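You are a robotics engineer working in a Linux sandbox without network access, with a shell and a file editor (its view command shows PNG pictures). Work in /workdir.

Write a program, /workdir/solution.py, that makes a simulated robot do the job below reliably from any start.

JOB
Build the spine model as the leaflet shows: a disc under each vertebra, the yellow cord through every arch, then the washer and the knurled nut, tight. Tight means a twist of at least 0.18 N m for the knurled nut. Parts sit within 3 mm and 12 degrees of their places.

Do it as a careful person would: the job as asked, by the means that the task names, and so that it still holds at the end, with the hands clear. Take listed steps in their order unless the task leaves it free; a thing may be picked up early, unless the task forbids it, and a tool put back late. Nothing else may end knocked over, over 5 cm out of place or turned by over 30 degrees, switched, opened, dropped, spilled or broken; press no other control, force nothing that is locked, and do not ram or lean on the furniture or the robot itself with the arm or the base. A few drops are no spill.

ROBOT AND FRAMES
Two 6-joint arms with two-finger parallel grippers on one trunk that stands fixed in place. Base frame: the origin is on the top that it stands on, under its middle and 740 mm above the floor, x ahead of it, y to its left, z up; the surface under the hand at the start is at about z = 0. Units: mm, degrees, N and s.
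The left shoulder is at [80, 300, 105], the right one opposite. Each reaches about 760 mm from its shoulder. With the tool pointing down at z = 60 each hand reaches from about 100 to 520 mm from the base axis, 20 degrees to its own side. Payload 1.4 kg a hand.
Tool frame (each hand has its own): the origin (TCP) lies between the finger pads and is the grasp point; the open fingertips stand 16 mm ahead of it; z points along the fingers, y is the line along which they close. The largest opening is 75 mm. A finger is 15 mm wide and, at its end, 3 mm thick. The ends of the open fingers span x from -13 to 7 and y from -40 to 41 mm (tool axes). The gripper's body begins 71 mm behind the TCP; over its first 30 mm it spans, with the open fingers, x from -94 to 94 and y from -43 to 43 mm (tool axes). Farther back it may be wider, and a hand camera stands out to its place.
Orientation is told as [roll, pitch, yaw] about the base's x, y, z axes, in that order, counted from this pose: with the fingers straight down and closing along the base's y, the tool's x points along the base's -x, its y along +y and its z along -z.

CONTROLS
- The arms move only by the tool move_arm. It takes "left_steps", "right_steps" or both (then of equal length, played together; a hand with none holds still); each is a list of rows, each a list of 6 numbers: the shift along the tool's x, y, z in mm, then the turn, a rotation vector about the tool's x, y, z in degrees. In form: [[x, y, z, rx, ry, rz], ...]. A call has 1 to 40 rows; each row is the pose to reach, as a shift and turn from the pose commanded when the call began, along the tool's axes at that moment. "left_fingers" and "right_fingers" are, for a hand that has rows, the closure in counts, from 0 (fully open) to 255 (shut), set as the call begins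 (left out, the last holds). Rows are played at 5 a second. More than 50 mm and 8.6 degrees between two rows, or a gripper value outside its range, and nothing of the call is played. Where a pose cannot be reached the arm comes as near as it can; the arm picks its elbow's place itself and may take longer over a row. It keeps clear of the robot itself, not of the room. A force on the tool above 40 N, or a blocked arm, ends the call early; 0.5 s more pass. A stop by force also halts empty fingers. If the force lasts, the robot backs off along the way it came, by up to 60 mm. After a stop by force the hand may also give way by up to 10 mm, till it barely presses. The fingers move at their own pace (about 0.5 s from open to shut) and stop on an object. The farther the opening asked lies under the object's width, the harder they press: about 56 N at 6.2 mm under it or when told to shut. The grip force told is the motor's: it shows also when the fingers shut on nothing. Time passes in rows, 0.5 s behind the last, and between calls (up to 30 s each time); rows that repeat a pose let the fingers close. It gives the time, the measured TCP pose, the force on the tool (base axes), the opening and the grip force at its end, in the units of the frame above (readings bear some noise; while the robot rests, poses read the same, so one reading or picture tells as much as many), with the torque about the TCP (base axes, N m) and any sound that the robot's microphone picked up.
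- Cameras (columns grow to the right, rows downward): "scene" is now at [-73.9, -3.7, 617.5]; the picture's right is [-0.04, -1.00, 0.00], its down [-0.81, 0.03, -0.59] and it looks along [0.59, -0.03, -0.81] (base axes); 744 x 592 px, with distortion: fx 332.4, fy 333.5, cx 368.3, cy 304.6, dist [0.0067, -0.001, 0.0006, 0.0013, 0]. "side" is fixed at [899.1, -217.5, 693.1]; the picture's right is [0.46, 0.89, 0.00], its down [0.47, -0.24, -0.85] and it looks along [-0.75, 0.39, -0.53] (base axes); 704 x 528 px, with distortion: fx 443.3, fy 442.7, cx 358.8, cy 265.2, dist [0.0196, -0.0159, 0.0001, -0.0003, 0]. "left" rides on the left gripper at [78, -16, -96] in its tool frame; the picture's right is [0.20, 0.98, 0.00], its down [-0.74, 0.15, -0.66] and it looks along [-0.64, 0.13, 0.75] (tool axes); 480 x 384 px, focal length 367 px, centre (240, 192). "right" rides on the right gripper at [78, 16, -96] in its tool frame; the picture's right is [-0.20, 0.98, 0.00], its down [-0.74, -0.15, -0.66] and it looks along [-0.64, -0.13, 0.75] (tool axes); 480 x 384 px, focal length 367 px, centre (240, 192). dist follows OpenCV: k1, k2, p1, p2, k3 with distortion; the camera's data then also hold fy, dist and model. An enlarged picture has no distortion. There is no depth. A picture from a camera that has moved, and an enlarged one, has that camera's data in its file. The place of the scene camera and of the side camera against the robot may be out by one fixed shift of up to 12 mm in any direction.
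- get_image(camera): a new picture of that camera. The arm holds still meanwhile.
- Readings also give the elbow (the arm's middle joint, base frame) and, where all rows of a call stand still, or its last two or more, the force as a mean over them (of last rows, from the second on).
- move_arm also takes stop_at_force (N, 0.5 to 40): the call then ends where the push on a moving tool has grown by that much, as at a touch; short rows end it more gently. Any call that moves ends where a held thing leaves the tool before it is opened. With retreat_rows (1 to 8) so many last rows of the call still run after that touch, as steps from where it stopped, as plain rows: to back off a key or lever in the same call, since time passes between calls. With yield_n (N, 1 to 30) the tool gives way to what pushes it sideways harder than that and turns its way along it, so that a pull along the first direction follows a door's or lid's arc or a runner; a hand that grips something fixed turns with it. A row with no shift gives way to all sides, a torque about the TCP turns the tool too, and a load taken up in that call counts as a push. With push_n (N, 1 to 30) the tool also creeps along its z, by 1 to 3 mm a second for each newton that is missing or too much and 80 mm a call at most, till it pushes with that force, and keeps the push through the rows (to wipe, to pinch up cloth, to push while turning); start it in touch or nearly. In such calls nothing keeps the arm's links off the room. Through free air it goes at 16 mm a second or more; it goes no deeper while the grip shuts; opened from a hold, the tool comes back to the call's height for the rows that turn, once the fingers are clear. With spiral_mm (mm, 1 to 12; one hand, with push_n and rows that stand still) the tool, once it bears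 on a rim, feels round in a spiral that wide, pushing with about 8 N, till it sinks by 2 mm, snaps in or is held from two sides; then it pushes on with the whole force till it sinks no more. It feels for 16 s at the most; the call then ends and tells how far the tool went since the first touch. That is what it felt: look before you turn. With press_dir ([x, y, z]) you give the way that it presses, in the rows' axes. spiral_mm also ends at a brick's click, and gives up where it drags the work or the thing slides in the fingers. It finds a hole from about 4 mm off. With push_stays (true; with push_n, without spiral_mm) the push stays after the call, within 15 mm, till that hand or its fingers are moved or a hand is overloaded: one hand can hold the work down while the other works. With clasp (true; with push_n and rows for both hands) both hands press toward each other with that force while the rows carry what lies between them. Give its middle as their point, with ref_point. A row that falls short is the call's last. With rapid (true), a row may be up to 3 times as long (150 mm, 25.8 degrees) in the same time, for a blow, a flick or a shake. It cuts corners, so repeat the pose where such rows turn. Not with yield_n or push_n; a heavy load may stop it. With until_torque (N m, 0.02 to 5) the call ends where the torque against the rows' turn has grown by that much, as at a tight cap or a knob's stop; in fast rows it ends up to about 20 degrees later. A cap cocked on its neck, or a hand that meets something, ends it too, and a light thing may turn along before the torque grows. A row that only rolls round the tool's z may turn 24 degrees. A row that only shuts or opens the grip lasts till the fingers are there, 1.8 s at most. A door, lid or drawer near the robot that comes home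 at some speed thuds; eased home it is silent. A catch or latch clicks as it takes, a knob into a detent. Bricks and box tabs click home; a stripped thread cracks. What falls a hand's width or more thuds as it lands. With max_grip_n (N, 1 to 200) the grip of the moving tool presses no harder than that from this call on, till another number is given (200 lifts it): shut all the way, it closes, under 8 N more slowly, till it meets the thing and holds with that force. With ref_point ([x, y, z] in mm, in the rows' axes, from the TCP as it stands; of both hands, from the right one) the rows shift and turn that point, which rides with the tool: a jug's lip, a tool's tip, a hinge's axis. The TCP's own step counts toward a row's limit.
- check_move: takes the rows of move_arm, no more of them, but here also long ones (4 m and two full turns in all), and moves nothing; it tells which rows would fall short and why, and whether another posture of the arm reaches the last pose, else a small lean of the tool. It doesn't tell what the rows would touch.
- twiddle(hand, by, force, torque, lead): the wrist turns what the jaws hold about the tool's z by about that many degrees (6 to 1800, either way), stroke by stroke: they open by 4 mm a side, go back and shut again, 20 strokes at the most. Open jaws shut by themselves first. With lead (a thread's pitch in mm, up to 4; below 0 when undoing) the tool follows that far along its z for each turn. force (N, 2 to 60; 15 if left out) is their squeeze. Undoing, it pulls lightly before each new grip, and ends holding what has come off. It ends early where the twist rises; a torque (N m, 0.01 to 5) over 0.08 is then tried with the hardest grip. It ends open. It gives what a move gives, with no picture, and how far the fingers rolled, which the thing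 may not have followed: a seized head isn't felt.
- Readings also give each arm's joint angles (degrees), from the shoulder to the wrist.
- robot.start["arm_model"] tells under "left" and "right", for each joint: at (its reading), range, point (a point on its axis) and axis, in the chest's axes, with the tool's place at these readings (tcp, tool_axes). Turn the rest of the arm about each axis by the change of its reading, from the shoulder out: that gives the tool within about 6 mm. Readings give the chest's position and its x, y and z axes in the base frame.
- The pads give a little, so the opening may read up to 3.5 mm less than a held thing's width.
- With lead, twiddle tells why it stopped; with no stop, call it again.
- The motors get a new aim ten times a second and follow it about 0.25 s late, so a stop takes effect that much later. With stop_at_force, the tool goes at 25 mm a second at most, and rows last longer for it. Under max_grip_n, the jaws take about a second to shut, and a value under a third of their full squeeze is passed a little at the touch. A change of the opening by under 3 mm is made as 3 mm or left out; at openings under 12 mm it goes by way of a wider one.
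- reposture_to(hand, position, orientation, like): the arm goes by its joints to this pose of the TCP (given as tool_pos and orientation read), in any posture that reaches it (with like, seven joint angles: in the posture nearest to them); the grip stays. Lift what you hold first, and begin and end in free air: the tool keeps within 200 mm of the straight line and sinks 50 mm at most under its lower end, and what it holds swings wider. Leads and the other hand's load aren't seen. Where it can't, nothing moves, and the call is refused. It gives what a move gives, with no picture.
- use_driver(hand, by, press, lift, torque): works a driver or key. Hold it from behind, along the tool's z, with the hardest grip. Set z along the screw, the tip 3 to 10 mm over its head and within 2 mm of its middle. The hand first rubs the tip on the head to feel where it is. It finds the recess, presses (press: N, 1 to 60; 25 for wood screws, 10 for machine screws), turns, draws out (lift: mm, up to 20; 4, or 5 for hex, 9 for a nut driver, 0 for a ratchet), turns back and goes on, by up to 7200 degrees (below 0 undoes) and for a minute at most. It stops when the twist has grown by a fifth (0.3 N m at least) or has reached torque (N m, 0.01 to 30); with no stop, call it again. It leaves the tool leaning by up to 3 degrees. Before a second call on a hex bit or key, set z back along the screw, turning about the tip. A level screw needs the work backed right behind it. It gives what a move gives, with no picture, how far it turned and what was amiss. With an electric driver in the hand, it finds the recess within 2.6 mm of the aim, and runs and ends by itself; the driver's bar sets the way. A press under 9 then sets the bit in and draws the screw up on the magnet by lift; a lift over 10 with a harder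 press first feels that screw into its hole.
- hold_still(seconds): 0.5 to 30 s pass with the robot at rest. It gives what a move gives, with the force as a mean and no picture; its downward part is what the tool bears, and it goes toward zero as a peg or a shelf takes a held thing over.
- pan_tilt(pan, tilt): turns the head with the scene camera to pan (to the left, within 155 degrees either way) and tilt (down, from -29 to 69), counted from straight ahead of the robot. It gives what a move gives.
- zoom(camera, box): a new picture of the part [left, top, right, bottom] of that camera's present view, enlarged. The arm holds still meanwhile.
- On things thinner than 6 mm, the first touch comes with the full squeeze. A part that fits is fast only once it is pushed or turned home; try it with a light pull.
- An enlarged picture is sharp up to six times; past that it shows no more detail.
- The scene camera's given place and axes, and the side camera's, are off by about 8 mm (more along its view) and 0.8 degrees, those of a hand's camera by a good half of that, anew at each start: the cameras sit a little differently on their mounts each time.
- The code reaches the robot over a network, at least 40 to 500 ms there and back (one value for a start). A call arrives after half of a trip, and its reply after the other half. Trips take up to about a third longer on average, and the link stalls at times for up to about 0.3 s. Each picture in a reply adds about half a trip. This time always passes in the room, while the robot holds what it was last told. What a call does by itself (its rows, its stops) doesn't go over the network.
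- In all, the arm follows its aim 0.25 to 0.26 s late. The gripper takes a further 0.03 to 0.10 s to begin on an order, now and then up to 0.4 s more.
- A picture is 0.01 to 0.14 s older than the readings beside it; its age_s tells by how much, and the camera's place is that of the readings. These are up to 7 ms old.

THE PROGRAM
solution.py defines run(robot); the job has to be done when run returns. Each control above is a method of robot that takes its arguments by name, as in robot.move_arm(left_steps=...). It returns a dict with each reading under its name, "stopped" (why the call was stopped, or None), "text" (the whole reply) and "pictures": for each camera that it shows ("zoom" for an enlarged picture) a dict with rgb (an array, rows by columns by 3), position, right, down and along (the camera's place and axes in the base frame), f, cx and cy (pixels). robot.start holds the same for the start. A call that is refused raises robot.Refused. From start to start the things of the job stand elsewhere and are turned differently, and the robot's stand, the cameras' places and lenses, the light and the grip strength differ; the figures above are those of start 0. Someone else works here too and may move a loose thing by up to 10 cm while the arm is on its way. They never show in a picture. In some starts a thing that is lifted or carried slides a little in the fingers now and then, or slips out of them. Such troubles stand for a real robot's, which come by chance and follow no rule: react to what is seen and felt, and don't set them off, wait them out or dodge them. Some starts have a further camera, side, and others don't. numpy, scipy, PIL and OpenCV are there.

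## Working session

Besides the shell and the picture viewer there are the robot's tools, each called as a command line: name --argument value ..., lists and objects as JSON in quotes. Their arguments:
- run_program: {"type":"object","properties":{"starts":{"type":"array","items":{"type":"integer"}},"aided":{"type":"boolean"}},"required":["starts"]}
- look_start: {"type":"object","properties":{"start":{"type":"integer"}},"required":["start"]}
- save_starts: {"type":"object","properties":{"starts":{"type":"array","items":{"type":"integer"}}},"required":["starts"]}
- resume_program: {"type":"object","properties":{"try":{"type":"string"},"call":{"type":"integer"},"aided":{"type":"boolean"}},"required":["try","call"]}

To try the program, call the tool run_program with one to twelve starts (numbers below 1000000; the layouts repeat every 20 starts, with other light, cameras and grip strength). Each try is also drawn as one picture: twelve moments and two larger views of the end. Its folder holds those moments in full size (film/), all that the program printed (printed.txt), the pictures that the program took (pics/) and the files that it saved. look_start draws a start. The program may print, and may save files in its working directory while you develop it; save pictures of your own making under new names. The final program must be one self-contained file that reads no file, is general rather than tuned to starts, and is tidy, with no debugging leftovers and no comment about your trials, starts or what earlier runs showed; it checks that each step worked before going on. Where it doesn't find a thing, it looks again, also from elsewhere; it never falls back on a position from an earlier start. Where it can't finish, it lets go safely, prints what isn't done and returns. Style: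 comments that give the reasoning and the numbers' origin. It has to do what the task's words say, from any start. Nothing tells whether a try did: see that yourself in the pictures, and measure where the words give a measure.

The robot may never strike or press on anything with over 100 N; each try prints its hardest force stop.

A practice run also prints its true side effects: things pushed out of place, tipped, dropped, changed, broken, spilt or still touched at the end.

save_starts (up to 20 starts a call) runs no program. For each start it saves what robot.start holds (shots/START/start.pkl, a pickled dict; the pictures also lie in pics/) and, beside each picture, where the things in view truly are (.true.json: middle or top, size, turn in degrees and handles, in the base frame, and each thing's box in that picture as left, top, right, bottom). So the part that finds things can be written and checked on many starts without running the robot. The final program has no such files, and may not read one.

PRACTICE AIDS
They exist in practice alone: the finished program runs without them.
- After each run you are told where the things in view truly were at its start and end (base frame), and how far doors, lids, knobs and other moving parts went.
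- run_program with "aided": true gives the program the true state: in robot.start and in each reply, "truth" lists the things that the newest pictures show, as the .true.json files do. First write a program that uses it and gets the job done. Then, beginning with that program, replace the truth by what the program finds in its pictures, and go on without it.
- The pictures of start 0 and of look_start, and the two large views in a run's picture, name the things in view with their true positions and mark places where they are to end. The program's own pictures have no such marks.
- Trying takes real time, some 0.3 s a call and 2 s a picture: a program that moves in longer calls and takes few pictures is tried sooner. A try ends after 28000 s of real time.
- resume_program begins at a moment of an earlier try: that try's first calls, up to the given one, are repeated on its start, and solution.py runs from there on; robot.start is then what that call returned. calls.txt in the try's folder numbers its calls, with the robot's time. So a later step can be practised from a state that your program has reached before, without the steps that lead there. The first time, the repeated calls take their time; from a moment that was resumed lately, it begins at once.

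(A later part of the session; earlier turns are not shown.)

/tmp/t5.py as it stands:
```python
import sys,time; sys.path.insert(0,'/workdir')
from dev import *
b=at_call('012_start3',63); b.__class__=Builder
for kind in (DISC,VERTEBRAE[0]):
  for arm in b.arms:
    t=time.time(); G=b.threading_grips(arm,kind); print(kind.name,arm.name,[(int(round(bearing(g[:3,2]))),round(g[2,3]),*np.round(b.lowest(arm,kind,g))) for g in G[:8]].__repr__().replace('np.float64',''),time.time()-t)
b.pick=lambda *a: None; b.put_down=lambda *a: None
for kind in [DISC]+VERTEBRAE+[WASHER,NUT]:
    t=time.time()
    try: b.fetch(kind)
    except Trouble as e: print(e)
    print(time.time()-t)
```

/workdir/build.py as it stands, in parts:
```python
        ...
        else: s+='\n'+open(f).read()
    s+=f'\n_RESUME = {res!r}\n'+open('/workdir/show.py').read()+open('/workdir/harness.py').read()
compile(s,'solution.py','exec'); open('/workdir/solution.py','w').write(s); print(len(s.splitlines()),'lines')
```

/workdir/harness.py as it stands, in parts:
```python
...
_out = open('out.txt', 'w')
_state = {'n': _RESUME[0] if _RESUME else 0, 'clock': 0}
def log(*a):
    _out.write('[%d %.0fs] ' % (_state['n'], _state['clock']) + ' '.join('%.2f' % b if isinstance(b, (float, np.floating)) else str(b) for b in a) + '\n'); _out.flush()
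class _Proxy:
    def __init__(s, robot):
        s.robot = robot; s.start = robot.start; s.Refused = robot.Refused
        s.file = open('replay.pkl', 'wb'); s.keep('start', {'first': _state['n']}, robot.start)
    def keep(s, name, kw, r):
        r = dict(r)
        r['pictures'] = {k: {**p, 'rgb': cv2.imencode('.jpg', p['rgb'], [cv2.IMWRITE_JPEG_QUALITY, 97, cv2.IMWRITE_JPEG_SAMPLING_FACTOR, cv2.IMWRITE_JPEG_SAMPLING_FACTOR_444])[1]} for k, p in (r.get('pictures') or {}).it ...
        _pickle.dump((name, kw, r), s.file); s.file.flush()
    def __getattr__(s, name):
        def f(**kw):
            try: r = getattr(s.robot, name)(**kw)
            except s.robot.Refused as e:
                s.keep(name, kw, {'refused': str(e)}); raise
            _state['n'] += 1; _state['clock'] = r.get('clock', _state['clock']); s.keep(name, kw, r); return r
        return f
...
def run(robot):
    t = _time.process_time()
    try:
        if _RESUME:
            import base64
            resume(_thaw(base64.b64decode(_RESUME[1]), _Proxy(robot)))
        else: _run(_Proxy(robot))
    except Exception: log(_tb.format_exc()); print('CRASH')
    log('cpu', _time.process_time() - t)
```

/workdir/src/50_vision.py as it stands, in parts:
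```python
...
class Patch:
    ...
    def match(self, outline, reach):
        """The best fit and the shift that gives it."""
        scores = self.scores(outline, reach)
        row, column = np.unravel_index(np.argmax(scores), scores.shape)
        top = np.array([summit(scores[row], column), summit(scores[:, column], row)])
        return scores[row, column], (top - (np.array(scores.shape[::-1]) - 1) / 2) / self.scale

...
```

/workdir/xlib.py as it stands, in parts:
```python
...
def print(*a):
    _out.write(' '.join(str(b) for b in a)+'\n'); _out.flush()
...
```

```bash
cd /workdir; cat src/60_calibration.py show.py dev.py py o sm.py ed.py; ls runs | tail -15; nproc; free -g
```

```text
# ------------------------------------------------------------- calibration

class Landmark:
    """A point whose place the calibration may change by about doubt (x, y, z)."""

    def __init__(self, place, doubt):
        self.first, self.doubt, self.change = place, np.array(doubt, float), np.zeros(3)

    @property
    def place(self):
        return self.first + self.change


class Calibration:
    """Fits joint offsets, camera mounts and landmarks so that all lines of sight agree."""

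    def __init__(self, cameras):
        self.cameras, self.sights, self.fingertips = cameras, [], []

    @staticmethod
    def across(patch, shift):
        """Two directions square to the line of sight, in the camera's axes."""
        ray = unit(patch.point(shift) - patch.eye)
        right = unit(np.cross(ray, UP))
        return np.array([right, np.cross(ray, right)]) @ patch.view.pose[:3, :3]

    def note(self, patch, shift, landmark, ways=2):
        """The patch's centre, which is fixed to the landmark, was seen shifted by this much."""
        self.sights.append((patch.view, self.across(patch, shift)[:ways], landmark, patch.centre - landmark.place))

    def note_fingertip(self, patch, shift):
        spot = apply(np.linalg.inv(patch.view.camera.arm.pose), patch.centre)
        self.fingertips.append((patch.view, self.across(patch, shift), spot))

    def solve(self):
        # The doubts of joints and mounts are those of the robot's description.
        unknowns = [(camera.arm.offset, np.full(6, 2.5)) for camera in self.cameras if camera.arm]
        unknowns += [(camera.mount, np.array([5, 5, 7, .4, .4, .4]) * (1 if camera.arm else 2)) for camera in self.cameras]
        unknowns += [(mark.change, mark.doubt) for mark in dict.fromkeys(sight[2] for sight in self.sights)]
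        views = list(dict.fromkeys(sight[0] for sight in self.sights))
        cuts = np.cumsum([len(doubt) for _, doubt in unknowns])[:-1]

        def misses(x):
            for (value, doubt), share in zip(unknowns, np.split(x, cuts)):
                value[:] = share * doubt
            poses = {view: view.pose for view in views}
            seen = [(across, poses[view], mark.place + extra) for view, across, mark, extra in self.sights]
            seen += [(across, view.local, spot) for view, across, spot in self.fingertips]
            # Play in the joints lets a line of sight stray by about 2 mrad; a false match counts little.
            angles = np.concatenate([across @ unit((point - pose[:3, 3]) @ pose[:3, :3])
                                     for across, pose, point in seen]) / 0.002
            self.stray = np.median(np.abs(angles)) * 2
            return np.r_[angles / (1 + (angles / 3) ** 2) ** 0.3, x]

        start = np.concatenate([value / doubt for value, doubt in unknowns])
        misses(least_squares(misses, start, method='lm', ftol=1e-4, max_nfev=15 * len(start)).x)


_shown=[]
def show(tag, patch, outline=None, shift=(0, 0), score=0):
    if isinstance(patch, Sighting): patch, outline, shift, score = patch.patch, patch.outline, patch.shift, patch.score
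    k = 300 / patch.rgb.shape[0]
    im = patch.rgb[:, :, ::-1].copy(); im[patch.shown == 0, 2] //= 2
    im = cv2.resize(im, (300, 300), interpolation=cv2.INTER_CUBIC if k > 1 else cv2.INTER_AREA)
    if outline is not None:
        for p in (((outline[::(2 if len(outline) > 120 else 1), :2] + shift) * patch.scale + patch.half + .5) * k).astype(int):
            if 0 <= p.min() and p.max() < 300: im[p[1], p[0]] = (0, 255, 255) if im[p[1], p[0]].mean() < 150 else (0, 0, 255)
    cv2.putText(im, '%d %s %.2f (%.1f %.1f)' % (_state['n'], tag, score, *shift), (2, 12), 0, .42, (255, 0, 255), 1)
    with open(_state.get('shown', 'shown.pkl'), 'ab') as f: _pickle.dump((_state['n'], tag, cv2.imencode('.jpg', im, [cv2.IMWRITE_JPEG_QUALITY, 92])[1]), f)

import io as _io, zlib as _zlib
def _freeze(job):
    class P(_pickle.Pickler):
        def persistent_id(s, o):
            if isinstance(o, type) and globals().get(o.__name__) is o: return ('g', o.__name__)
            if isinstance(o, Kind): return ('k', o.name)
            if o is job.link.robot: return ('r', '')
            if isinstance(o, np.ndarray) and o.size > 20000: return ('n', '')
    f = _io.BytesIO(); P(f).dump(job); return _zlib.compress(f.getvalue())
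def _thaw(blob, robot):
    class U(_pickle.Unpickler):
        def persistent_load(s, p):
            return globals()[p[1]] if p[0] == 'g' else next(k for k in ORDER if k.name == p[1]) if p[0] == 'k' else robot if p[0] == 'r' else None
    return U(_io.BytesIO(_zlib.decompress(blob))).load()
"""offline helpers: import the modules in src as one namespace"""
import glob,pickle,json,numpy as np
np.set_printoptions(precision=2,suppress=True,linewidth=200)
for _f in sorted(glob.glob('/workdir/src/*.py')): exec(compile(open(_f).read(),_f,'exec'),globals())
class Fake:
    class Refused(Exception): pass
    def __init__(s,n): s.start=pickle.load(open(f'/workdir/shots/{n}/start.pkl','rb'))
def truth(n):
    T={}
    for f in sorted(glob.glob(f'/workdir/shots/{n}/pics/*.true.json')):
        for t in json.load(open(f))['things']:
            if 'centre' in t: T[(t['name'],tuple(t['centre']))]=t
    return list(T.values())
import pickle as _pickle, os
from mont import mont
_state={'n':0,'clock':0,'shown':'/tmp/shown.pkl'}
exec(open('/workdir/show.py').read())
quiet={'trim','found','cal'}
def log(*a): a[0] in quiet or print('[%d]'%_state['n'],*['%.2f'%b if isinstance(b,(float,np.floating)) else b for b in a])
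def stream(f):
    out=[]
    with open(f,'rb') as h:
        while True:
            try: out.append(pickle.load(h))
            except Exception: return out
def decode(r):
    r=dict(r); r['pictures']={k:{**p,'rgb':cv2.imdecode(p['rgb'],1)} for k,p in r['pictures'].items()}; return r
class End(BaseException): pass
class Replay:
    class Refused(Exception): pass
    def __init__(s,run):
        s.calls=stream(f'/workdir/runs/{run}/replay.pkl'); s.start=decode(s.calls[0][2]); s.i=0; _state['n']=0
    def __getattr__(s,name):
        def f(**kw):
            s.i+=1
            if s.i>=len(s.calls) or s.calls[s.i][0]!=name: raise End(s.i,name)
            if 'refused' in s.calls[s.i][2]: raise s.Refused(s.calls[s.i][2]['refused'])
            _state['n']+=1; return decode(s.calls[s.i][2])
        return f
def fresh():
    if os.path.exists('/tmp/shown.pkl'): os.remove('/tmp/shown.pkl')
def sheet(f='/tmp/shown.pkl',sel=lambda n,t:True,cols=6,w=300,most=30):
    L=[cv2.imdecode(i,1) for n,t,i in stream(f) if sel(n,t)]; print(len(L),'shown'); mont(L[:most],'/tmp/a.png',cols,w)
def true_parts(n):
    out=[]
    for t in truth(n%20):
        k=next((k for k in ORDER if k.name in t['name']),None)
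        if k is None: continue
        c=np.array(t['centre'],float)
        if k in VERTEBRAE: c-=26.5*level(t['yaw']+90)
        out.append((k,c,wrap(t['yaw']+90),t['tilt']))
    return out
def miss(n,part):
    m=(part.place+part.top)/2
    k,c,yaw,tilt=min((t for t in true_parts(n) if t[0] is part.kind),key=lambda t:np.linalg.norm(t[1]-m))
    return m-c,(wrap(part.yaw-yaw) if k in VERTEBRAE else 0),tilt

def load_state(run,call,robot=None):
    blob=dict(stream(f'/workdir/runs/{run}/states.pkl'))[call]
    return _thaw(blob,robot)
def checkpoint(job): pass
def at_call(run,call,src=None):
    """job as it was at a checkpoint, wired to the recorded replies that follow"""
    r=Replay(run); first=r.calls[0][1].get('first',0); r.i=call-first; _state['n']=call
    return load_state(src or run,call,r)
def pics(run,calls,cols=3,w=480):
    C=stream(f'/workdir/runs/{run}/replay.pkl'); first=C[0][1].get('first',0); ims=[]
    for n in calls:
        if not 0<n-first<len(C) or 'refused' in C[n-first][2]: continue
        for p in decode(C[n-first][2])['pictures'].values():
            im=np.ascontiguousarray(p['rgb'][:,:,::-1] if p['down'][2]<0 else p['rgb'][::-1,::-1,::-1]); cv2.putText(im,str(n),(3,15),0,.55,(255,0,255),2); ims.append(im)
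    print(len(ims),'pictures'); mont(ims,'/tmp/a.png',cols,w)
#!/bin/bash
# py 'code' : run with dev namespace
cd /workdir; python3 -c "from dev import *
$1"
#!/bin/bash
# o [run]: tidy log of the newest (or given) run
r=${1:-$(ls runs | tail -1)}; grep -v -e '] trim' -e '] found' -e '] cal [0-9] ' runs/$r/out.txt | grep -v -e '^    ' | cut -c1-230
"""sm.py RUNPREFIX : one line per run, a token per part"""
import sys,re,glob
for d in sorted(glob.glob(f'runs/{sys.argv[1]}*'),key=lambda d:int(d.split('start')[1])):
    out=[];it=0;lo=9;rod=9;strokes=0
    for l in open(d+'/out.txt'):
        m=re.match(r'\[(\d+) (\d+)s\] (\S+) ?(.*)',l)
        if not m: continue
        n,t,tag,rest=m.groups(); w=rest.replace(' vertebra','').split()
        if tag=='fetch': out.append(f'|{w[0][:3]}.{w[1][0]}'); it=0; lo=9
        elif tag in('stage','shift'): out.append(f'{tag}:{w[0][:3]}')
        elif tag=='seen': lo=min(lo,float(w[1]))
        elif tag=='beside': it+=1
        elif tag=='seated': out.append(f'{it}x{lo*100:.0f}s{float(w[1])*100:.0f}'); it=0; lo=9
        elif tag in('TROUBLE','UNSURE','GAVE','Traceback'): out.append(f'<{n} {tag if tag!="TROUBLE" else ""}{re.sub(r"^the (.. )?|vertebra |the ","",rest)[:int(sys.argv[2]) if len(sys.argv)>2 else 24]}>')
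        elif tag=='swing': out.append(f'[{n} {t}s swing {"".join(w)}]')
        elif tag=='stroke': strokes+=1; last=w
        elif tag=='cpu': out.append((f'{strokes} strokes, twist {last[-1]} ' if strokes else '')+f'end {t}s cpu {float(w[0]):.0f}')
    print(d[5:],' '.join(out),'\n')
def sub(f,a,b,n=1):
    f='/workdir/src/'+f if not f.startswith('/') else f
    s=open(f).read(); assert s.count(a)>=1,(f,a); open(f,'w').write(s.replace(a,b) if n==0 else s.replace(a,b,n))
029_start3
030_start3
031_start3
032_start1
032_start5
033_start1
033_start22
033_start24
033_start25
033_start27
033_start29
033_start30
033_start33
033_start34
033_start36
2
               total        used        free      shared  buff/cache   available
Mem:               3           0           3           0           0           3
Swap:              0           0           0
```

```bash
cd /workdir; python3 - <<'E'
s=open('harness.py').read()
s=s.replace("""    _out.write('[%d %.0fs] ' % (_state['n'], _state['clock']) +""","""    _out.write('[%d %.0fs] ' % (_state['n'], _state['clock']) +""")
s=s.replace("class _Proxy:","_T0 = _time.time()\nclass _Stop(BaseException): pass\nclass _Proxy:")
s=s.replace("""        def f(**kw):
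            try: r =""","""        def f(**kw):
            if _time.time() - _T0 > 60 * globals().get('MINUTES', 40): raise _Stop('real time is up')
            try: r =""")
s=s.replace("""        r = dict(r)
        r['pictures']""","""        r = dict(r); r['wall'] = _time.time() - _T0
        r['pictures']""")
s=s.replace("""    except Exception: log(_tb.format_exc()); print('CRASH')
    log('cpu', _time.process_time() - t)""","""    except Exception: log(_tb.format_exc()); print('CRASH')
    except _Stop as e: log('STOP', e); print('STOP', e)
    log('cpu', _time.process_time() - t, 'wall', _time.time() - _T0)""")
open('harness.py','w').write(s)
E
cat harness.py | head -30; python3 sm.py 033 30; ls runs/033_start24; head -5 runs/033_start24/calls.txt; ls -la --time-style=full-iso runs/033_start24/pics | tail -8
```

```text
# ---- dev harness
import pickle as _pickle, time as _time, traceback as _tb
np.set_printoptions(precision=2, suppress=True, linewidth=220)
_out = open('out.txt', 'w')
_state = {'n': _RESUME[0] if _RESUME else 0, 'clock': 0}
def log(*a):
    _out.write('[%d %.0fs] ' % (_state['n'], _state['clock']) + ' '.join('%.2f' % b if isinstance(b, (float, np.floating)) else str(b) for b in a) + '\n'); _out.flush()
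_T0 = _time.time()
class _Stop(BaseException): pass
class _Proxy:
    def __init__(s, robot):
        s.robot = robot; s.start = robot.start; s.Refused = robot.Refused
        s.file = open('replay.pkl', 'wb'); s.keep('start', {'first': _state['n']}, robot.start)
    def keep(s, name, kw, r):
        r = dict(r); r['wall'] = _time.time() - _T0
        r['pictures'] = {k: {**p, 'rgb': cv2.imencode('.jpg', p['rgb'], [cv2.IMWRITE_JPEG_QUALITY, 97, cv2.IMWRITE_JPEG_SAMPLING_FACTOR, cv2.IMWRITE_JPEG_SAMPLING_FACTOR_444])[1]} for k, p in (r.get('pictures') or {}).items()}
        _pickle.dump((name, kw, r), s.file); s.file.flush()
    def __getattr__(s, name):
        def f(**kw):
            if _time.time() - _T0 > 60 * globals().get('MINUTES', 40): raise _Stop('real time is up')
            try: r = getattr(s.robot, name)(**kw)
            except s.robot.Refused as e:
                s.keep(name, kw, {'refused': str(e)}); raise
            _state['n'] += 1; _state['clock'] = r.get('clock', _state['clock']); s.keep(name, kw, r); return r
        return f
def checkpoint(job):
    with open('states.pkl', 'ab') as f: _pickle.dump((_state['n'], _freeze(job)), f)
    log('checkpoint')
_run = run
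033_start1 |dis.r <87 disc does not sit right in fin> <95 disc does not sit right in fin> |dis.l <146 disc catches on its way down> <174 disc does not come over rod> |dis.l <214 disc catches on its way down> <237 disc catches on its way down> |dis.r <270 disc does not sit right in fin> 6x25s61 |pur.r 3x36s57 |dis.l 2x53s61 |blu.r <387 blue catches on its way down> 8x47s58 |dis.l 4x47s67 stage:gre |gre.l 3x50s58 |dis.l 4x50s64 stage:ora |ora.l <558 orange catches on its way down> <588 orange catches on its way down> |ora.l 5x53s63 |dis.r <654 disc does not sit right in fin> <667 disc does not sit right in fin> |dis.r <697 disc does not sit right in fin> <708 disc does not sit right in fin> |dis.r <741 disc does not sit right in fin> <752 disc does not sit right in fin> |dis.r <785 disc does not sit right in fin> <795 disc does not sit right in fin> <795 GAVEUP disc does not sit right in > end 1295s cpu 105 

033_start22 |dis.r 7x44s56 |pur.r 3x50s48 |dis.l 2x55s62 |blu.l 7x54s57 |dis.r 6x48s57 |gre.l 6x53s58 |dis.l 3x54s63 stage:ora |ora.l <356 orange catches on its way down> 5x56s61 |dis.l <404 disc catches on its way down> 7x43s64 |red.r 4x55s57 |was.l <488 washer catches on its way down> <506 washer does not sit right in f> <511 left arm stopped: stopped in r> <520 washer does not sit right in f> <523 left arm stopped: stopped in r> <557 no washer is to be seen> shift:nut <589 nut is not where it was> shift:nut <601 nut is not where it was> <601 GAVEUP nut is not where it was> end 872s cpu 107 

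033_start24 |dis.r 4x39s47 stage:pur |pur.r 2x46s36 0x900s39 0x900s41 |dis.l 2x40s62 stage:blu |blu.l <209 blue catches on its way down> 6x55s58 |dis.r 6x39s53 |gre.r 2x51s42 |dis.l 5x29s54 stage:ora |ora.l 3x54s51 |dis.l 4x51s67 stage:red |red.l 6x50s47 |was.l 2x48s46 |nut.r 4x54s61 [534 823s swing right[118.24][-9.76]] 19 strokes, twist 0.30 end 1184s cpu 87 

033_start25 |dis.r 4x48s54 stage:pur |pur.l 3x51s57 |dis.l 5x54s60 |blu.l 3x57s48 |dis.r 4x48s60 |gre.l 4x54s53 |dis.l 3x48s66 stage:ora |ora.l <337 orange catches on its way down> <364 orange catches on its way down> |ora.l 4x54s62 |dis.l 6x47s62 |red.r 5x51s56 |was.l <495 left arm stopped: stopped in r> shift:nut shift:nut shift:nut shift:nut <571 washer does not come to lie wi> stage:was <593 washer is not where it was> shift:nut <615 nut is not where it was> stage:was <636 washer is not where it was> shift:was <657 washer is not where it was> stage:was <678 washer is not where it was> stage:was <699 washer is not where it was> <699 GAVEUP washer is not where it was> end 1240s cpu 131 

033_start27 |dis.l 3x48s52 |pur.r 3x41s36 0x900s39 0x900s36 <141 UNSUREpurple vertebra> |dis.l <176 disc does not come over rod> <204 disc does not come over rod> |dis.r <254 disc does not come over rod> <282 disc does not come over rod> |dis.l <325 disc catches on its way down> 8x54s55 stage:blu |blu.l 4x55s52 |dis.l 2x57s63 |gre.r <431 right arm stopped: stopped in > |gre.r 6x43s60 |dis.r 3x36s62 stage:ora |ora.l <553 orange catches on its way down> <579 orange catches on its way down> |ora.l 4x59s57 |dis.r 4x44s63 |red.r 2x50s60 |was.l <721 washer does not come over rod> 13x28s52 |nut.l <785 nut does not come over rod> 9x33s66 [816 1087s swing left[13.96][-114.04]] 18 strokes, twist 0.29 end 1772s cpu 115 

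033_start29 |dis.r <72 disc is not where it was> |dis.l 3x52s55 |pur.r 5x45s54 |dis.l <173 disc catches on its way down> <190 disc catches on its way down> |dis.l <233 disc catches on its way down> <256 disc catches on its way down> |dis.l 2x53s58 |blu.l 3x55s58 |dis.r <355 disc catches on its way down> 9x41s56 stage:gre |gre.r 4x43s57 |dis.r <463 disc catches on its way down> <491 disc does not come over rod> |dis.r 4x52s61 stage:ora |ora.l <585 orange catches on its way down> <600 orange catches on its way down> |ora.l <649 orange catches on its way down> <677 orange does not come over rod> |ora.l 4x57s53 shift:dis |dis.l <762 disc catches on its way down> <791 disc catches on its way down> |dis.l <829 disc catches on its way down> 6x52s62 |red.r 4x51s60 |was.l <922 washer does not sit right in f> <931 washer does not sit right in f> <935 left arm cannot reach along it> <938 left arm stopped: stopped in r> stage:was |was.r 4x38s49 |nut.l 6x40s48 [1055 1478s swing left[14.79][-113.21]] <2220 nut does not get tight> [2243 2987s swing left[14.79][-113.21]] 29 strokes, twist 0.30 end 3297s cpu 147 

033_start30 |dis.r 3x40s58 |pur.r 3x42s58 |dis.l 3x48s62 |blu.l 5x56s58 |dis.l 3x52s69 |gre.l 2x53s54 |dis.l 2x54s71 stage:ora |ora.l 4x58s53 |dis.r <361 disc catches on its way down> 9x38s57 |red.r 3x55s60 |was.l <426 fingers did not close on washe> |was.l <455 washer does not sit right in f> <471 washer does not sit right in f> |was.l <499 washer does not sit right in f> <505 washer does not sit right in f> |was.l <530 left arm stopped: stopped in r> |was.l <553 washer does not sit right in f> |was.l <592 washer does not sit right in f> <592 GAVEUP washer does not sit right i> end 956s cpu 89 

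033_start33 |dis.r 5x38s53 |pur.r <140 purple catches on its way down> 9x44s38 0x900s38 0x900s44 |dis.l 2x58s62 |blu.l <218 blue catches on its way down> 8x54s51 |dis.l <253 fingers did not close on disc> |dis.l 5x59s68 |gre.r 4x51s50 |dis.r <358 disc catches on its way down> 6x38s62 |ora.l 3x53s61 shift:dis |dis.l 2x59s66 |red.r 3x53s58 |was.l <491 washer does not sit right in f> <519 washer does not come over rod> |was.l <548 washer does not sit right in f> <576 washer does not come over rod> |was.l 3x27s48 |nut.r 5x57s68 [668 901s swing left[17.81][-110.19]] <1833 nut does not get tight> [1856 2318s swing left[18.75][-109.25]] 27 strokes, twist 0.28 end 2556s cpu 108 

033_start34 |dis.r 3x49s60 |pur.r 2x45s48 |dis.r <159 disc does not come over rod> <177 disc catches on its way down> |dis.l 3x60s64 |blu.l 3x61s60 |dis.l 2x55s69 |gre.r 4x45s62 |dis.r 4x44s61 stage:ora |ora.l <384 orange catches on its way down> 10x58s55 shift:was shift:was shift:was shift:was <473 disc does not come to lie with> shift:was shift:was shift:was shift:was <539 disc does not come to lie with> shift:was shift:was shift:was shift:was <602 disc does not come to lie with> shift:was shift:was shift:was shift:was <668 disc does not come to lie with> shift:was shift:was shift:was shift:was <731 disc does not come to lie with> shift:was shift:was shift:was shift:was <794 disc does not come to lie with> shift:was <804 washer is not where it was> shift:was shift:was shift:was shift:was <868 disc does not come to lie with> <868 GAVEUP disc does not come to lie w> end 1546s cpu 121 

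033_start36 |dis.l 3x47s52 |pur.r 2x44s61 |dis.r <157 disc does not come over rod> 12x42s65 |blu.l <212 blue catches on its way down> 6x55s60 |dis.l <256 disc catches on its way down> 7x49s66 |gre.l <285 green is not where it was> |gre.r <306 rod is not where it was> 3x41s58 |dis.l 3x53s67 stage:ora |ora.l <400 orange catches on its way down> 6x57s57 |dis.r 4x46s63 |red.r <487 red does not come over rod> 10x48s61 |was.l <517 fingers did not close on washe> stage:was |was.l 2x53s47 |nut.r 4x42s69 [609 1051s swing left[15.95][-112.05]] 19 strokes, twist 0.28 end 2485s cpu 100 

calls.txt
film
film.png
out.txt
pics
printed.txt
replay.pkl
shown.pkl
solution.py
states.pkl
1 0.8 s reposture_to
2 3.6 s move_arm
3 6.8 s move_arm
4 7.5 s reposture_to
5 10.3 s move_arm
-rw-r--r-- 1 agent agent    196 1970-01-01 00:00:00.000000000 +0000 588_zoom.json
-rw-r--r-- 1 agent agent 217114 1970-01-01 00:00:00.000000000 +0000 588_zoom.png
-rw-r--r-- 1 agent agent    193 1970-01-01 00:00:00.000000000 +0000 590_zoom.json
-rw-r--r-- 1 agent agent 207194 1970-01-01 00:00:00.000000000 +0000 590_zoom.png
-rw-r--r-- 1 agent agent    197 1970-01-01 00:00:00.000000000 +0000 593_zoom.json
-rw-r--r-- 1 agent agent 210083 1970-01-01 00:00:00.000000000 +0000 593_zoom.png
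-rw-r--r-- 1 agent agent    196 1970-01-01 00:00:00.000000000 +0000 711_zoom.json
-rw-r--r-- 1 agent agent 212653 1970-01-01 00:00:00.000000000 +0000 711_zoom.png
```

```bash
cd /workdir; for r in 22 25 30; do echo == $r; ./o 033_start$r | awk '/fetch washer/{f=1} f' | head -42 | cut -c1-200; done
```

```text
== 22
[455 626s] fetch washer left 2.26 [459.38 198.5    9.65] az -10.00 above 16.56
[458 631s] look washer 0.78 [460.97 196.79   7.97] [ 1.58 -1.71 -1.68] -0.04 0.00
[461 635s] arrived [-0.46 -0.26  1.  ]
[463 639s] gripped 24.80 26.00 21.10 [ 1.08 -0.71  0.55]
[467 654s] checkpoint
[470 656s] seen right 0.52 [-0.35 -1.32 -1.8 ] [ 3.23  1.04 -0.  ] rod 0.76 0.50
[472 657s] seen right 0.32 [-3.04  7.26 -0.29] [ 5.73 -0.78 -0.  ] rod 0.71 0.26
[473 657s] seen left 0.34 [ 0.06  0.17 -1.47] [-2.58  1.48 -0.  ] rod 0.81 0.47
[473 657s] beside [-3.35  8.51  0.  ] [-7.97 -2.95  0.  ] 13.13
[475 659s] seen right 0.33 [ 0.75 -2.5   0.55] [-4.39 -2.15 -0.05] rod 0.76 0.14
[476 659s] seen left 0.33 [0.22 0.67 0.26] [3.23 4.99 0.  ] rod 0.73 0.42
[476 659s] beside [ 1.72 -1.58  0.  ] [ 4.85 -0.2   0.  ] 9.62
[478 661s] seen right 0.41 [ 2.12 -4.67  0.03] [-0.9  -1.93  0.03] rod 0.67 0.08
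[479 661s] seen left 0.36 [-0.01  0.05  0.37] [ 4.91 -5.    0.  ] rod 0.73 0.85
[479 661s] beside [ 1.92 -4.78  0.  ] [-1.15  8.11 -0.  ] 3.85
[481 663s] seen right 0.27 [-1.24  4.73  2.12] [ 5.22 -0.    0.07] rod 0.76 -0.05
[482 663s] seen left 0.28 [ 1.05 -0.28  2.54] [-8.4  2.2 -0. ] rod 0.73 0.20
[482 663s] beside [-2.4   4.79  0.  ] [-3.64 -6.33  0.  ] 6.13
[484 665s] seen right 0.30 [-0.81  0.87 -1.94] [ 0.95 -0.85 -0.02] rod 0.76 -0.03
[485 665s] seen left 0.34 [ 0.19  0.05 -0.68] [-1.17 -0.22 -0.  ] rod 0.70 0.95
[485 665s] beside [0.37 0.32 0.  ] [-0.82  0.51  0.  ] 5.16
[485 665s] checkpoint
[486 668s] lower 224.00 [ 2.7  -2.25  4.98] [-0.5, 0.3, -0.8]
[487 669s] lower 217.00 [ 3.36 -3.37  8.03] [2.3, -2.1, 1.8]
[488 671s] TROUBLE the washer catches on its way down
[488 671s] checkpoint
[491 674s] checkpoint
[494 676s] seen right 0.32 [ 0.73 -1.62 -0.68] [18.61  0.76  0.87] rod 0.76 0.42
[496 678s] seen right 0.29 [-0.66 -0.47 -2.34] [-3.25  8.7  -0.81] rod 0.71 0.30
[497 678s] seen left 0.44 [-0.93 -0.44 -3.35] [3.13 2.11 0.  ] rod 0.72 -0.38
[497 678s] beside [-2.13 -0.88  0.  ] [-15.4   -9.44   0.  ] 8.96
[499 681s] seen right 0.40 [-3.94  7.23  1.87] [14.05 13.36 -1.34] rod 0.74 0.25
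[500 681s] seen left 0.27 [-1.66 -0.69  1.57] [ 3.99 -3.95  0.  ] rod 0.93 5.38
[500 681s] beside [1.16 9.74 0.  ] [-15.83  -8.55   0.  ] 10.59
[502 684s] seen right 0.29 [-1.17  0.42 -2.01] [-5.03  9.09  0.44] rod 0.75 -0.15
[503 684s] seen left 0.27 [-0.18 -2.53 -2.11] [-3.64 -6.35 -0.  ] rod 0.40 -1.67
[503 684s] beside [-6.29 -1.03  0.  ] [ 4.32 -5.46  0.  ] 5.38
[505 686s] seen right 0.34 [-3.11  6.32 -1.77] [-4.29  8.79 -0.25] rod 0.74 -0.10
[506 686s] TROUBLE the washer does not sit right in the fingers
[506 686s] checkpoint
[511 700s] TROUBLE the left arm stopped: stopped in row 6 (left hand): the force on the tool passed its limit at 40 N (the readings are from after the stop); the commanded pose is now the measured one
[511 700s] checkpoint
== 25
[484 827s] fetch washer left 2.31 [413.71  90.81   9.69] az -30.00 above 16.56
[487 832s] look washer 0.79 [415.46  88.48   8.98] [ 1.75 -2.33 -0.71] 0.27 0.00
[490 837s] arrived [-0.61  0.26 -0.05]
[491 840s] gripped 23.20 26.00 20.60 [ 1.62 -0.36  1.3 ]
[495 851s] TROUBLE the left arm stopped: stopped in row 10 (left hand): the held thing left the tool; the commanded pose is now the measured one
[495 851s] checkpoint
[504 859s] base 0.67 [-0.05 -0.02 -0.  ] 0.00
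[512 866s] base 0.67 [-0.06 -0.02 -0.  ] 0.00
[514 876s] shift nut right 14.00
[517 885s] look nut 0.76 [452.53 -91.8    7.36] [ 3.33  3.16 -1.35] -2.26 0.00
[520 890s] arrived [-0.24 -0.07 -0.15]
[521 893s] gripped 26.40 27.40 22.20 [1.71 0.16 0.5 ]
[528 906s] shift nut left 14.00
[532 919s] look nut 0.83 [ 305.99 -157.35   11.93] [-2.9  -5.99  1.93] -2.95 0.00
[535 924s] arrived [ 0.07  1.65 -0.52]
[536 927s] gripped 25.40 27.40 21.10 [ 0.45  1.09 -1.15]
[543 946s] shift nut left 14.00
[546 955s] look nut 0.80 [294.68 177.73  10.77] [-1.47  2.78  0.77] 0.63 0.00
[549 960s] arrived [ 0.14  0.82 -0.66]
[550 963s] gripped 26.40 27.40 21.40 [ 0.97  0.15 -1.43]
[557 978s] shift nut left 14.00
[560 985s] look nut 0.75 [296.38 132.07  10.67] [-1.13  1.23  0.71] -0.24 0.00
[563 990s] arrived [-0.94  0.   -1.04]
[564 992s] gripped 26.70 27.40 21.80 [-2.29  0.3  -2.84]
[571 1011s] TROUBLE the washer does not come to lie within reach
[571 1011s] checkpoint
[579 1016s] base 0.67 [-0.03 -0.02 -0.  ] 0.00
[587 1023s] base 0.67 [-0.03 -0.01 -0.  ] 0.00
[589 1033s] stage washer right [ 364.02 -274.54    3.99] 2.14 -> [ 371.12 -226.26    9.96] 13.36 grip [ 0.14 -0.4  -0.91] 70.00
[593 1044s] TROUBLE the washer is not where it was
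[593 1044s] checkpoint
[602 1057s] base 0.67 [-0.03 -0.   -0.  ] 0.00
[610 1064s] base 0.67 [-0.04 -0.   -0.  ] 0.00
[612 1074s] shift nut left 14.00
[615 1081s] TROUBLE the nut is not where it was
[615 1081s] checkpoint
[624 1090s] base 0.67 [-0.03 -0.01 -0.  ] 0.00
[630 1090s] base 0.67 [-0.03 -0.02 -0.  ] 0.00
[632 1106s] stage washer right [ 370.33 -280.61    3.19] 2.10 -> [ 371.12 -226.26    9.96] 13.36 grip [-0.   -0.42 -0.91] 90.00
[636 1116s] TROUBLE the washer is not where it was
[636 1116s] checkpoint
[645 1128s] base 0.67 [-0.04 -0.   -0.  ] 0.00
== 30
[417 645s] fetch washer left -0.11 [558.81 191.41  -2.15] az -30.00 above 16.56
[420 651s] look washer 0.67 [558.01 189.79  -2.22] [-0.8  -1.63 -0.07] -0.41 0.00
[423 655s] arrived [-1.45  0.81 -1.37]
[424 659s] gripped 0.90 26.00 0.00 [ 0.33  0.11 -0.85]
[426 662s] TROUBLE the fingers did not close on the washer
[426 662s] checkpoint
[434 672s] base 0.67 [-0.12  0.08 -0.  ] -0.00
[434 672s] fetch washer left -6.07 [569.71 181.46   0.  ] az -50.00 above 16.56
[437 682s] look washer 0.69 [572.22 181.8   -2.22] [ 2.51  0.33 -2.22] 0.67 0.00
[440 686s] arrived [0.97 0.82 0.32]
[441 690s] gripped 23.00 26.00 26.20 [ 0.54 -0.41 -1.3 ]
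[444 700s] checkpoint
[447 703s] seen right 0.28 [  3.77 -12.63   1.77] [-1.26  2.08 -0.04] rod 0.79 -0.01
[449 704s] seen right 0.29 [ 1.36 -3.73  2.04] [-6.18 -1.71  0.01] rod 0.80 -0.00
[450 704s] seen left 0.47 [ 1.09  1.82 -2.87] [ 5.58 -1.1  -0.  ] rod 0.88 0.34
[450 704s] beside [ 4.07 -2.37  0.  ] [6.56 3.29 0.  ] 12.88
[452 707s] seen right 0.35 [-0.25  4.45  7.16] [14.37 11.98 -1.17] rod 0.79 -0.06
[453 707s] seen left 0.80 [0.84 0.34 0.44] [ 1.32 -1.93 -0.  ] rod 0.88 0.70
[453 707s] beside [-2.99  4.39  0.  ] [-15.14  -9.55   0.  ] 11.96
[455 710s] TROUBLE the washer does not sit right in the fingers
[455 710s] checkpoint
[457 714s] checkpoint
[460 716s] seen right 0.42 [-1.63  7.59  0.18] [-4.35 -6.37 -0.43] rod 0.78 -0.07
[462 718s] seen right 0.27 [ 0.71 -2.32  0.75] [-3.79  1.15  0.1 ] rod 0.77 -0.01
[463 718s] seen left 0.54 [ 0.42  0.13 -1.85] [-1.37 -0.77  0.  ] rod 0.67 0.44
[463 718s] beside [ 2.54 -2.11  0.  ] [ 7.72  5.   -0.  ] 10.25
[465 721s] seen right 0.27 [ 2.08 -9.02  3.99] [ 3.46  9.33 -0.14] rod 0.77 -0.05
[466 721s] seen left 0.43 [1.22 0.66 0.5 ] [ 3.66 -5.47  0.  ] rod 0.81 0.45
[466 721s] beside [ 4.39 -8.13  0.  ] [-5.42 -2.46 -0.  ] 11.03
[468 723s] seen right 0.27 [-0.14 -1.83 -0.46] [-13.36   4.57  -0.  ] rod 0.75 -0.08
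[469 723s] seen left 0.28 [ 1.22  0.98 -3.91] [-2.91  2.62 -0.  ] rod 0.71 -0.24
[469 723s] beside [ 0.81 -2.01  0.  ] [14.59 -8.65 -0.  ] 0.43
[471 726s] TROUBLE the washer does not sit right in the fingers
[471 726s] checkpoint
[486 750s] base 0.68 [-0.13  0.07 -0.  ] -0.00
[486 750s] fetch washer left 3.13 [344.73 135.22  10.  ] az -30.00 above 16.56
[489 759s] look washer 0.84 [345.65 133.55   9.49] [ 0.92 -1.68 -0.51] 0.33 0.00
[492 763s] arrived [-0.87  0.7  -0.5 ]
[493 766s] gripped 23.10 26.00 26.50 [-0.53 -0.43 -0.69]
[496 777s] checkpoint
[499 779s] TROUBLE the washer does not sit right in the fingers
[499 779s] checkpoint
```

```bash
cd /workdir; ./py "sheet('runs/033_start30/shown.pkl',lambda n,t:415<n<510 and t!='rod' and not t.startswith('gone') and t[-1] not in '+-',6,250,24)"
```

```text
35 shown
```

View /tmp/a.png

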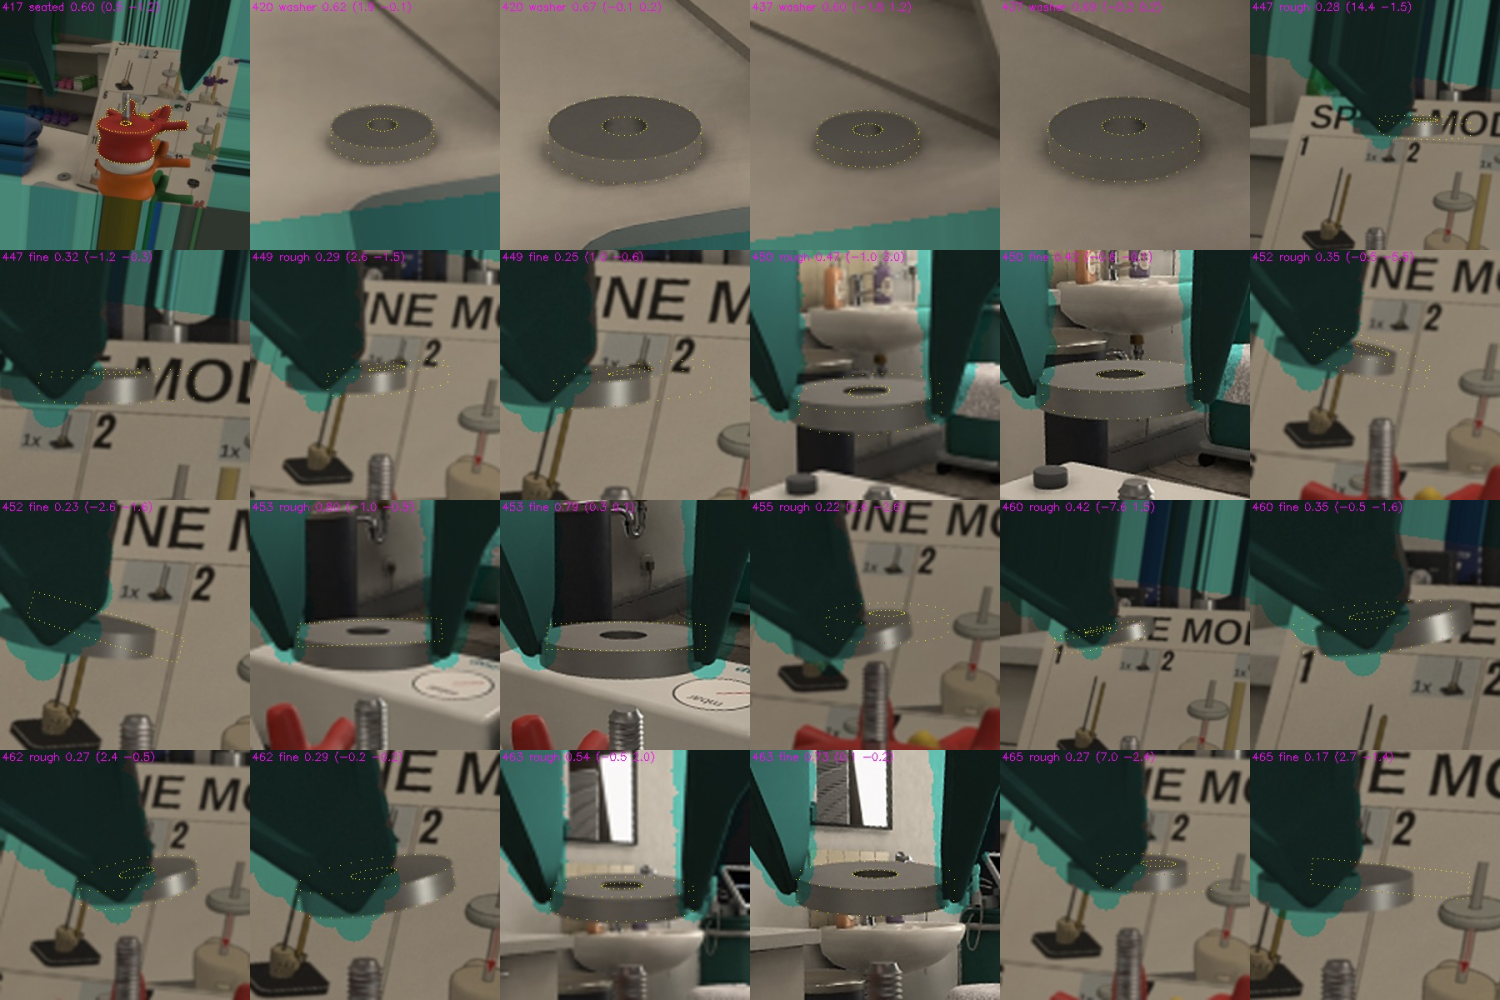

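```bash
cd /workdir; cat t5.py; python3 - <<'E'
import re,glob,numpy as np
np.set_printoptions(precision=1,suppress=True,linewidth=200)
def arr(s): return np.array([float(x) for x in s.replace(',',' ').split()])
rows=[]
for d in sorted(glob.glob('runs/033*')):
    cur=None;kind=None
    for l in open(d+'/out.txt'):
        m=re.match(r'\[(\d+) (\d+)s\] (\S+) ?(.*)',l)
        if not m: continue
        n,t,tag,rest=m.groups()
        if tag=='fetch': w=rest.replace(' vertebra','').split(); kind=w[0][:3]+'.'+w[1][0]
        if tag=='beside': b=[arr(x) for x in re.findall(r'\[([^\]]*)\]',rest)]; cur=None
        if tag=='lower':
            if cur is None: cur=[d[9:],n,kind,b,[]]; rows.append(cur)
            a=[arr(x) for x in re.findall(r'\[([^\]]*)\]',rest)]
            cur[4].append((float(rest.split()[0]),a[0],a[1]))
for cls,sel in (('ledge',lambda r:len(r[4])>1 and r[4][1][1][2]>20),('tip',lambda r:r[4][0][1][2]>8),('ok',lambda r:r[4][-1][1][2]<8)):
    print(cls)
    for r in [r for r in rows if sel(r)][:(26 if cls=='ok' else 99)]: print(r[0],r[1],r[2],r[3][0][:2],r[3][1],*[f'{h:.0f}{e}' for h,e,f in r[4]])
E
```

```text
import re,glob,sys,numpy as np
num=lambda s:[float(x) for x in re.findall(r'-?\d+\.?\d*',s)]
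ok=[]
for d in sorted(glob.glob(f'runs/{sys.argv[1]}*')):
    for l in open(d+'/out.txt'):
        m=re.match(r'\[(\d+) (\d+)s\] (\S+) ?(.*)',l)
        if not m: continue
        n,t,tag,rest=m.groups()
        if tag=='fetch': what=rest[:3]+'.'+('l' if 'left' in rest else 'r')
        if tag=='beside': b=num(rest); low=[]
        if tag=='lower': low.append(num(rest))
        if tag=='TROUBLE' and 'catches' in rest: print(d[14:],n,what,b[:2],'turn',np.round(b[3:6],1),'gap',b[6],'at',low[-1][0],low[-1][1:4],low[-1][4:])
        if tag=='seated' and low: ok.append(b[:2]+[b[6]]+low[0][1:4]); low=[]
ok=np.array(ok); print(len(ok),'ok: rms',np.sqrt((ok**2).mean(0)).round(2))
ledge
start1 212 dis.l [-0.1  0.1] [ 0.1  0.5 -0. ] 224[-0.2 -0.4 -0.7] 191[ 0.5 -0.6 28.5]
start1 235 dis.l [-0.7 -0. ] [0.1 0.2 0. ] 224[ 1.2  0.1 -0.2] 191[ 1.   0.3 28.4]
start1 385 blu.r [ 0.3 -0.5] [-0.1  0.7 -0.6] 224[ 0.2 -0.3 -0.7] 191[-0.4 -0.9 29.4]
start1 556 ora.l [-0.4 -0.4] [0.4 0.2 0.3] 224[ 0.  -0.8 -2.4] 191[-0.2  0.  29.4]
start1 586 ora.l [-0.7  0.7] [-0.6  0.4 -0.6] 224[0.2 0.2 1.5] 191[ 0.6  0.7 29.4]
start22 354 ora.l [-0.5 -0.2] [-0.4  0.8  0.5] 224[ 0.7  0.2 -1.4] 191[ 0.3  1.  29.6]
start25 335 ora.l [0.1 0. ] [-0.5 -0.5  1.2] 224[ 0.1 -0.4  0.2] 191[ 0.2  0.8 30.6]
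start25 362 ora.l [-0.1  0.9] [-0.2 -0.2  0.5] 224[ 0.5 -0.6 -0.8] 191[ 0.1  0.6 30.6]
start27 323 dis.l [-0.4 -0. ] [-0.  -0.9  0. ] 224[1.3 0.1 1. ] 191[ 0.3  1.3 29.9]
start27 551 ora.l [-0.6 -0. ] [-0.9  0.1  0.8] 224[-0.  -0.2 -0.1] 191[-0.5  0.9 30.4]
start29 171 dis.l [-0.  -0.1] [ 0.1  0.3 -0. ] 224[ 0.2 -1.2  0.4] 191[-0.8 -0.7 30.6]
start29 231 dis.l [-0.1  0.3] [-0.6 -1.  -0. ] 224[0.3 0.1 1.9] 191[-0.   0.5 29.9]
start29 353 dis.r [-0.4  0.2] [-0.   0.5  0. ] 224[0.6 0.6 7.8] 191[ 0.2  0.3 37.7]
start29 583 ora.l [0.  0.8] [0.2 0.3 0.1] 224[ 0.9 -0.6  0.6] 191[ 0.4 -0.2 30.2]
start29 647 ora.l [-0.2  0.4] [ 0.4 -0.4 -0.2] 224[ 0.5 -0.7  0.1] 191[-0.2  0.3 30.8]
start29 760 dis.l [-0.4  0.2] [-0.8 -0.6  0. ] 224[0.3 0.  1.8] 191[-0.2  0.7 30. ]
start30 359 dis.r [0.2 0.4] [ 0.2 -0.2 -0. ] 224[ 0.9 -0.7  0.3] 191[ 0.8 -0.9 29.1]
start33 216 blu.l [-0.3 -0.3] [-0.1 -0.9  0.6] 224[ 0.8 -0.2  0.4] 191[ 0.6  0.3 30.7]
start33 356 dis.r [0.6 0.1] [-0.1  0.1 -0. ] 224[-1.3  0.4  1.7] 191[-1.9  0.4 30.3]
start34 175 dis.r [-0.2 -0.5] [ 0.7 -0.3 -0. ] 224[-0.4  1.   0.4] 191[ 0.   0.7 28.4]
start36 398 ora.l [-0.1  0.2] [ 0.1  0.  -0. ] 224[0.6 0.3 0.7] 191[ 0.6  0.5 29.7]
tip
start1 145 dis.l [-0.4  0.8] [-0.5 -0.3  0. ] 224[ 0.1  0.2 13.2]
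start22 403 dis.l [0.3 0.2] [0.3 1.2 0. ] 224[ 1.7 -1.6 14.4]
start27 578 ora.l [-0.1  0.2] [ 0.3  0.2 -0.2] 224[ 3.4 -2.4 16.7]
start29 189 dis.l [-0.  -0.1] [-0.3 -0.2 -0. ] 224[ 0.4 -0.1 14.5]
start29 255 dis.l [-0.3  0.1] [-0.1 -0.4  0. ] 224[-0.  -0.3 14.9]
start29 462 dis.r [-0.3 -0. ] [ 0. -0. -0.] 224[ 0.3  0.7 13.3]
start29 790 dis.l [-0.6 -0.1] [-0.2 -0.5 -0. ] 224[-0.1 -0.6 14. ]
start33 139 pur.r [0.2 0.5] [-0.1  0.   0.3] 224[ 1.   2.  14.8]
start34 383 ora.l [-0.2  0.2] [-0.1 -0.3  0.2] 224[ 0.7  0.2 14.1]
start36 211 blu.l [ 0.1 -0.1] [-0.3  0.2 -0.4] 224[-0.9 -1.6 13.8]
start36 255 dis.l [0.3 0.1] [-0.4 -0.1 -0. ] 224[-0.4 -0.2  9.8]
ok
start1 292 dis.r [0.2 0.1] [-0.7 -0.3  0. ] 224[-0.6  0.   1.7] 191[-0.6  0.3  0.7] 136[-0.8  1.2  1.7]
start1 322 pur.r [0.6 0. ] [-0.1  0.4 -0.5] 224[-0.5 -0.7  0. ] 191[-0.4  0.1  0.7] 130[-1.   0.8 -0.6]
start1 349 dis.l [-0.2 -0.4] [-0.1 -0.3 -0. ] 224[-0.2  0.2  0.3] 191[-0.1 -0.1  0.7] 130[ 0.5 -1.1  0.6]
start1 403 blu.r [-0.2 -0.2] [-0.5 -0.2  0.2] 224[-0.   0.   0.5] 191[-0.1 -0.2  0.9] 142[-0.1 -0.   0.7]
start1 435 dis.l [-0.5  0.2] [-1.2 -1.4  0. ] 224[ 0.2 -0.8 -0.8] 191[ 0.6 -1.   1.3] 124[ 0.4 -1.6  2.8]
start1 481 gre.l [0.1 0.1] [-0.1  0.6  1.1] 224[-0.4 -0.3  0.8] 191[ 0.2 -0.1  1.1] 132[ 0.6 -0.4  3.1]
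start1 513 dis.l [0.5 0.4] [ 0.  -0.2 -0. ] 224[-0.1  0.2  0.6] 191[-0.4 -0.5  0.4] 155[-0.2 -0.9  2.8]
start1 632 ora.l [0.2 0.4] [0.2 0.8 0.7] 224[-0.  -0.  -0.3] 191[-0.1 -0.7 -1.5] 163[ 0.7 -1.8  4.4]
start22 104 dis.r [0.2 0.9] [ 1.2 -1.6 -0. ] 224[-0.7 -0.3 -1.8] 191[-0.3  0.3 -1.8] 124[ 0.6  1.4 -2. ]
start22 133 pur.r [-0.2 -0.3] [-0.2  0.1  0.2] 224[-0.1  0.1  0.1] 191[0.3 0.2 0.7] 130[0.8 1.3 0.9]
start22 159 dis.l [ 0.1 -0.5] [ 0.  -0.6 -0. ] 224[-0.4  0.2  0. ] 191[-0.5  0.6  0.2] 130[-0.4  0.4  0.2]
start22 201 blu.l [-0.1 -0.1] [-0.1 -0.3 -0.2] 224[-0.4  0.5  0.7] 191[-0.1 -0.1  0.8] 130[0.2 0.1 0.5]
start22 240 dis.r [-0.3  0.4] [-1.5  1.8 -0. ] 224[0.5 0.1 2.7] 191[ 1.  -0.1  1.2] 142[1.  0.2 2.6]
start22 279 gre.l [0.  0.4] [-0.6 -1.   0.4] 224[0.2 0.2 1.3] 191[ 0.  -0.1  0.7] 132[-0.4 -0.9  3.1]
start22 308 dis.l [-0.1  0.1] [-0.4  0.3 -0. ] 224[ 0.6 -0.3 -1.3] 191[ 0.6 -0.7  0.2] 155[ 0.2 -0.8  3.4]
start22 368 ora.l [ 0.2 -0. ] [-0.2 -0.  -0.2] 224[-0.  -0.7 -0.3] 191[-0.7 -0.6 -0.7] 163[-0.2 -1.3  3.6]
start22 417 dis.l [-0. -0.] [ 0.1 -0.4 -0. ] 224[ 0.1 -0.1  1.5] 191[ 0.5 -0.3 -0.1] 186[ 0.6 -0.5  5.6]
start22 450 red.r [-0.4 -0.5] [ 0.4 -0.3  1. ] 224[-0.1 -0.1 -1.8] 194[0.5 1.  2.2]
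start24 91 dis.r [ 0.4 -0.3] [ 0.5  0.2 -0. ] 224[-0.7  0.3  0.8] 191[-0.5  0.4  1.2] 136[-0.7  1.5  2.3]
start24 131 pur.r [-0.3 -0.1] [ 0.7  0.  -0.9] 224[ 0.3  0.3 -0.5] 191[0.3 0.8 0.2] 142[0.4 1.  0.7]
start24 162 dis.l [-0.2 -0.3] [ 0.4  0.8 -0. ] 224[0.4 0.2 1.1] 191[ 0.9 -0.5  1. ] 136[ 0.9 -0.6  2.4]
start24 225 blu.l [-0.1  0.4] [ 0.2  0.3 -0.1] 224[-0.4 -0.4 -0.6] 191[-0.3 -0.7  0.4] 130[-0.4 -1.   0.5]
start24 264 dis.r [ 0.8 -0.3] [ 0.2 -0.2  0. ] 224[-0.9  0.2  0.9] 191[-1.   1.1  0.5] 136[-2.1  2.2  1.8]
start24 290 gre.r [-0.3 -0.2] [ 0.5  0.1 -0.3] 224[ 0.3  0.2 -0.1] 191[ 0.2  0.7 -0.3] 136[0.  1.4 1.4]
start24 326 dis.l [-0.6  0.5] [-0.  -0.4 -0. ] 224[-0.2  0.1 -0.8] 191[ 0.3 -0.3  0.2] 155[ 0.4 -0.4  2.5]
start24 372 ora.l [0. 0.] [-0.5 -0.1  0.2] 224[ 0.1 -0.   0.7] 191[ 0.1 -0.1 -1. ] 172[ 0.2 -0.4 -0.8]
```

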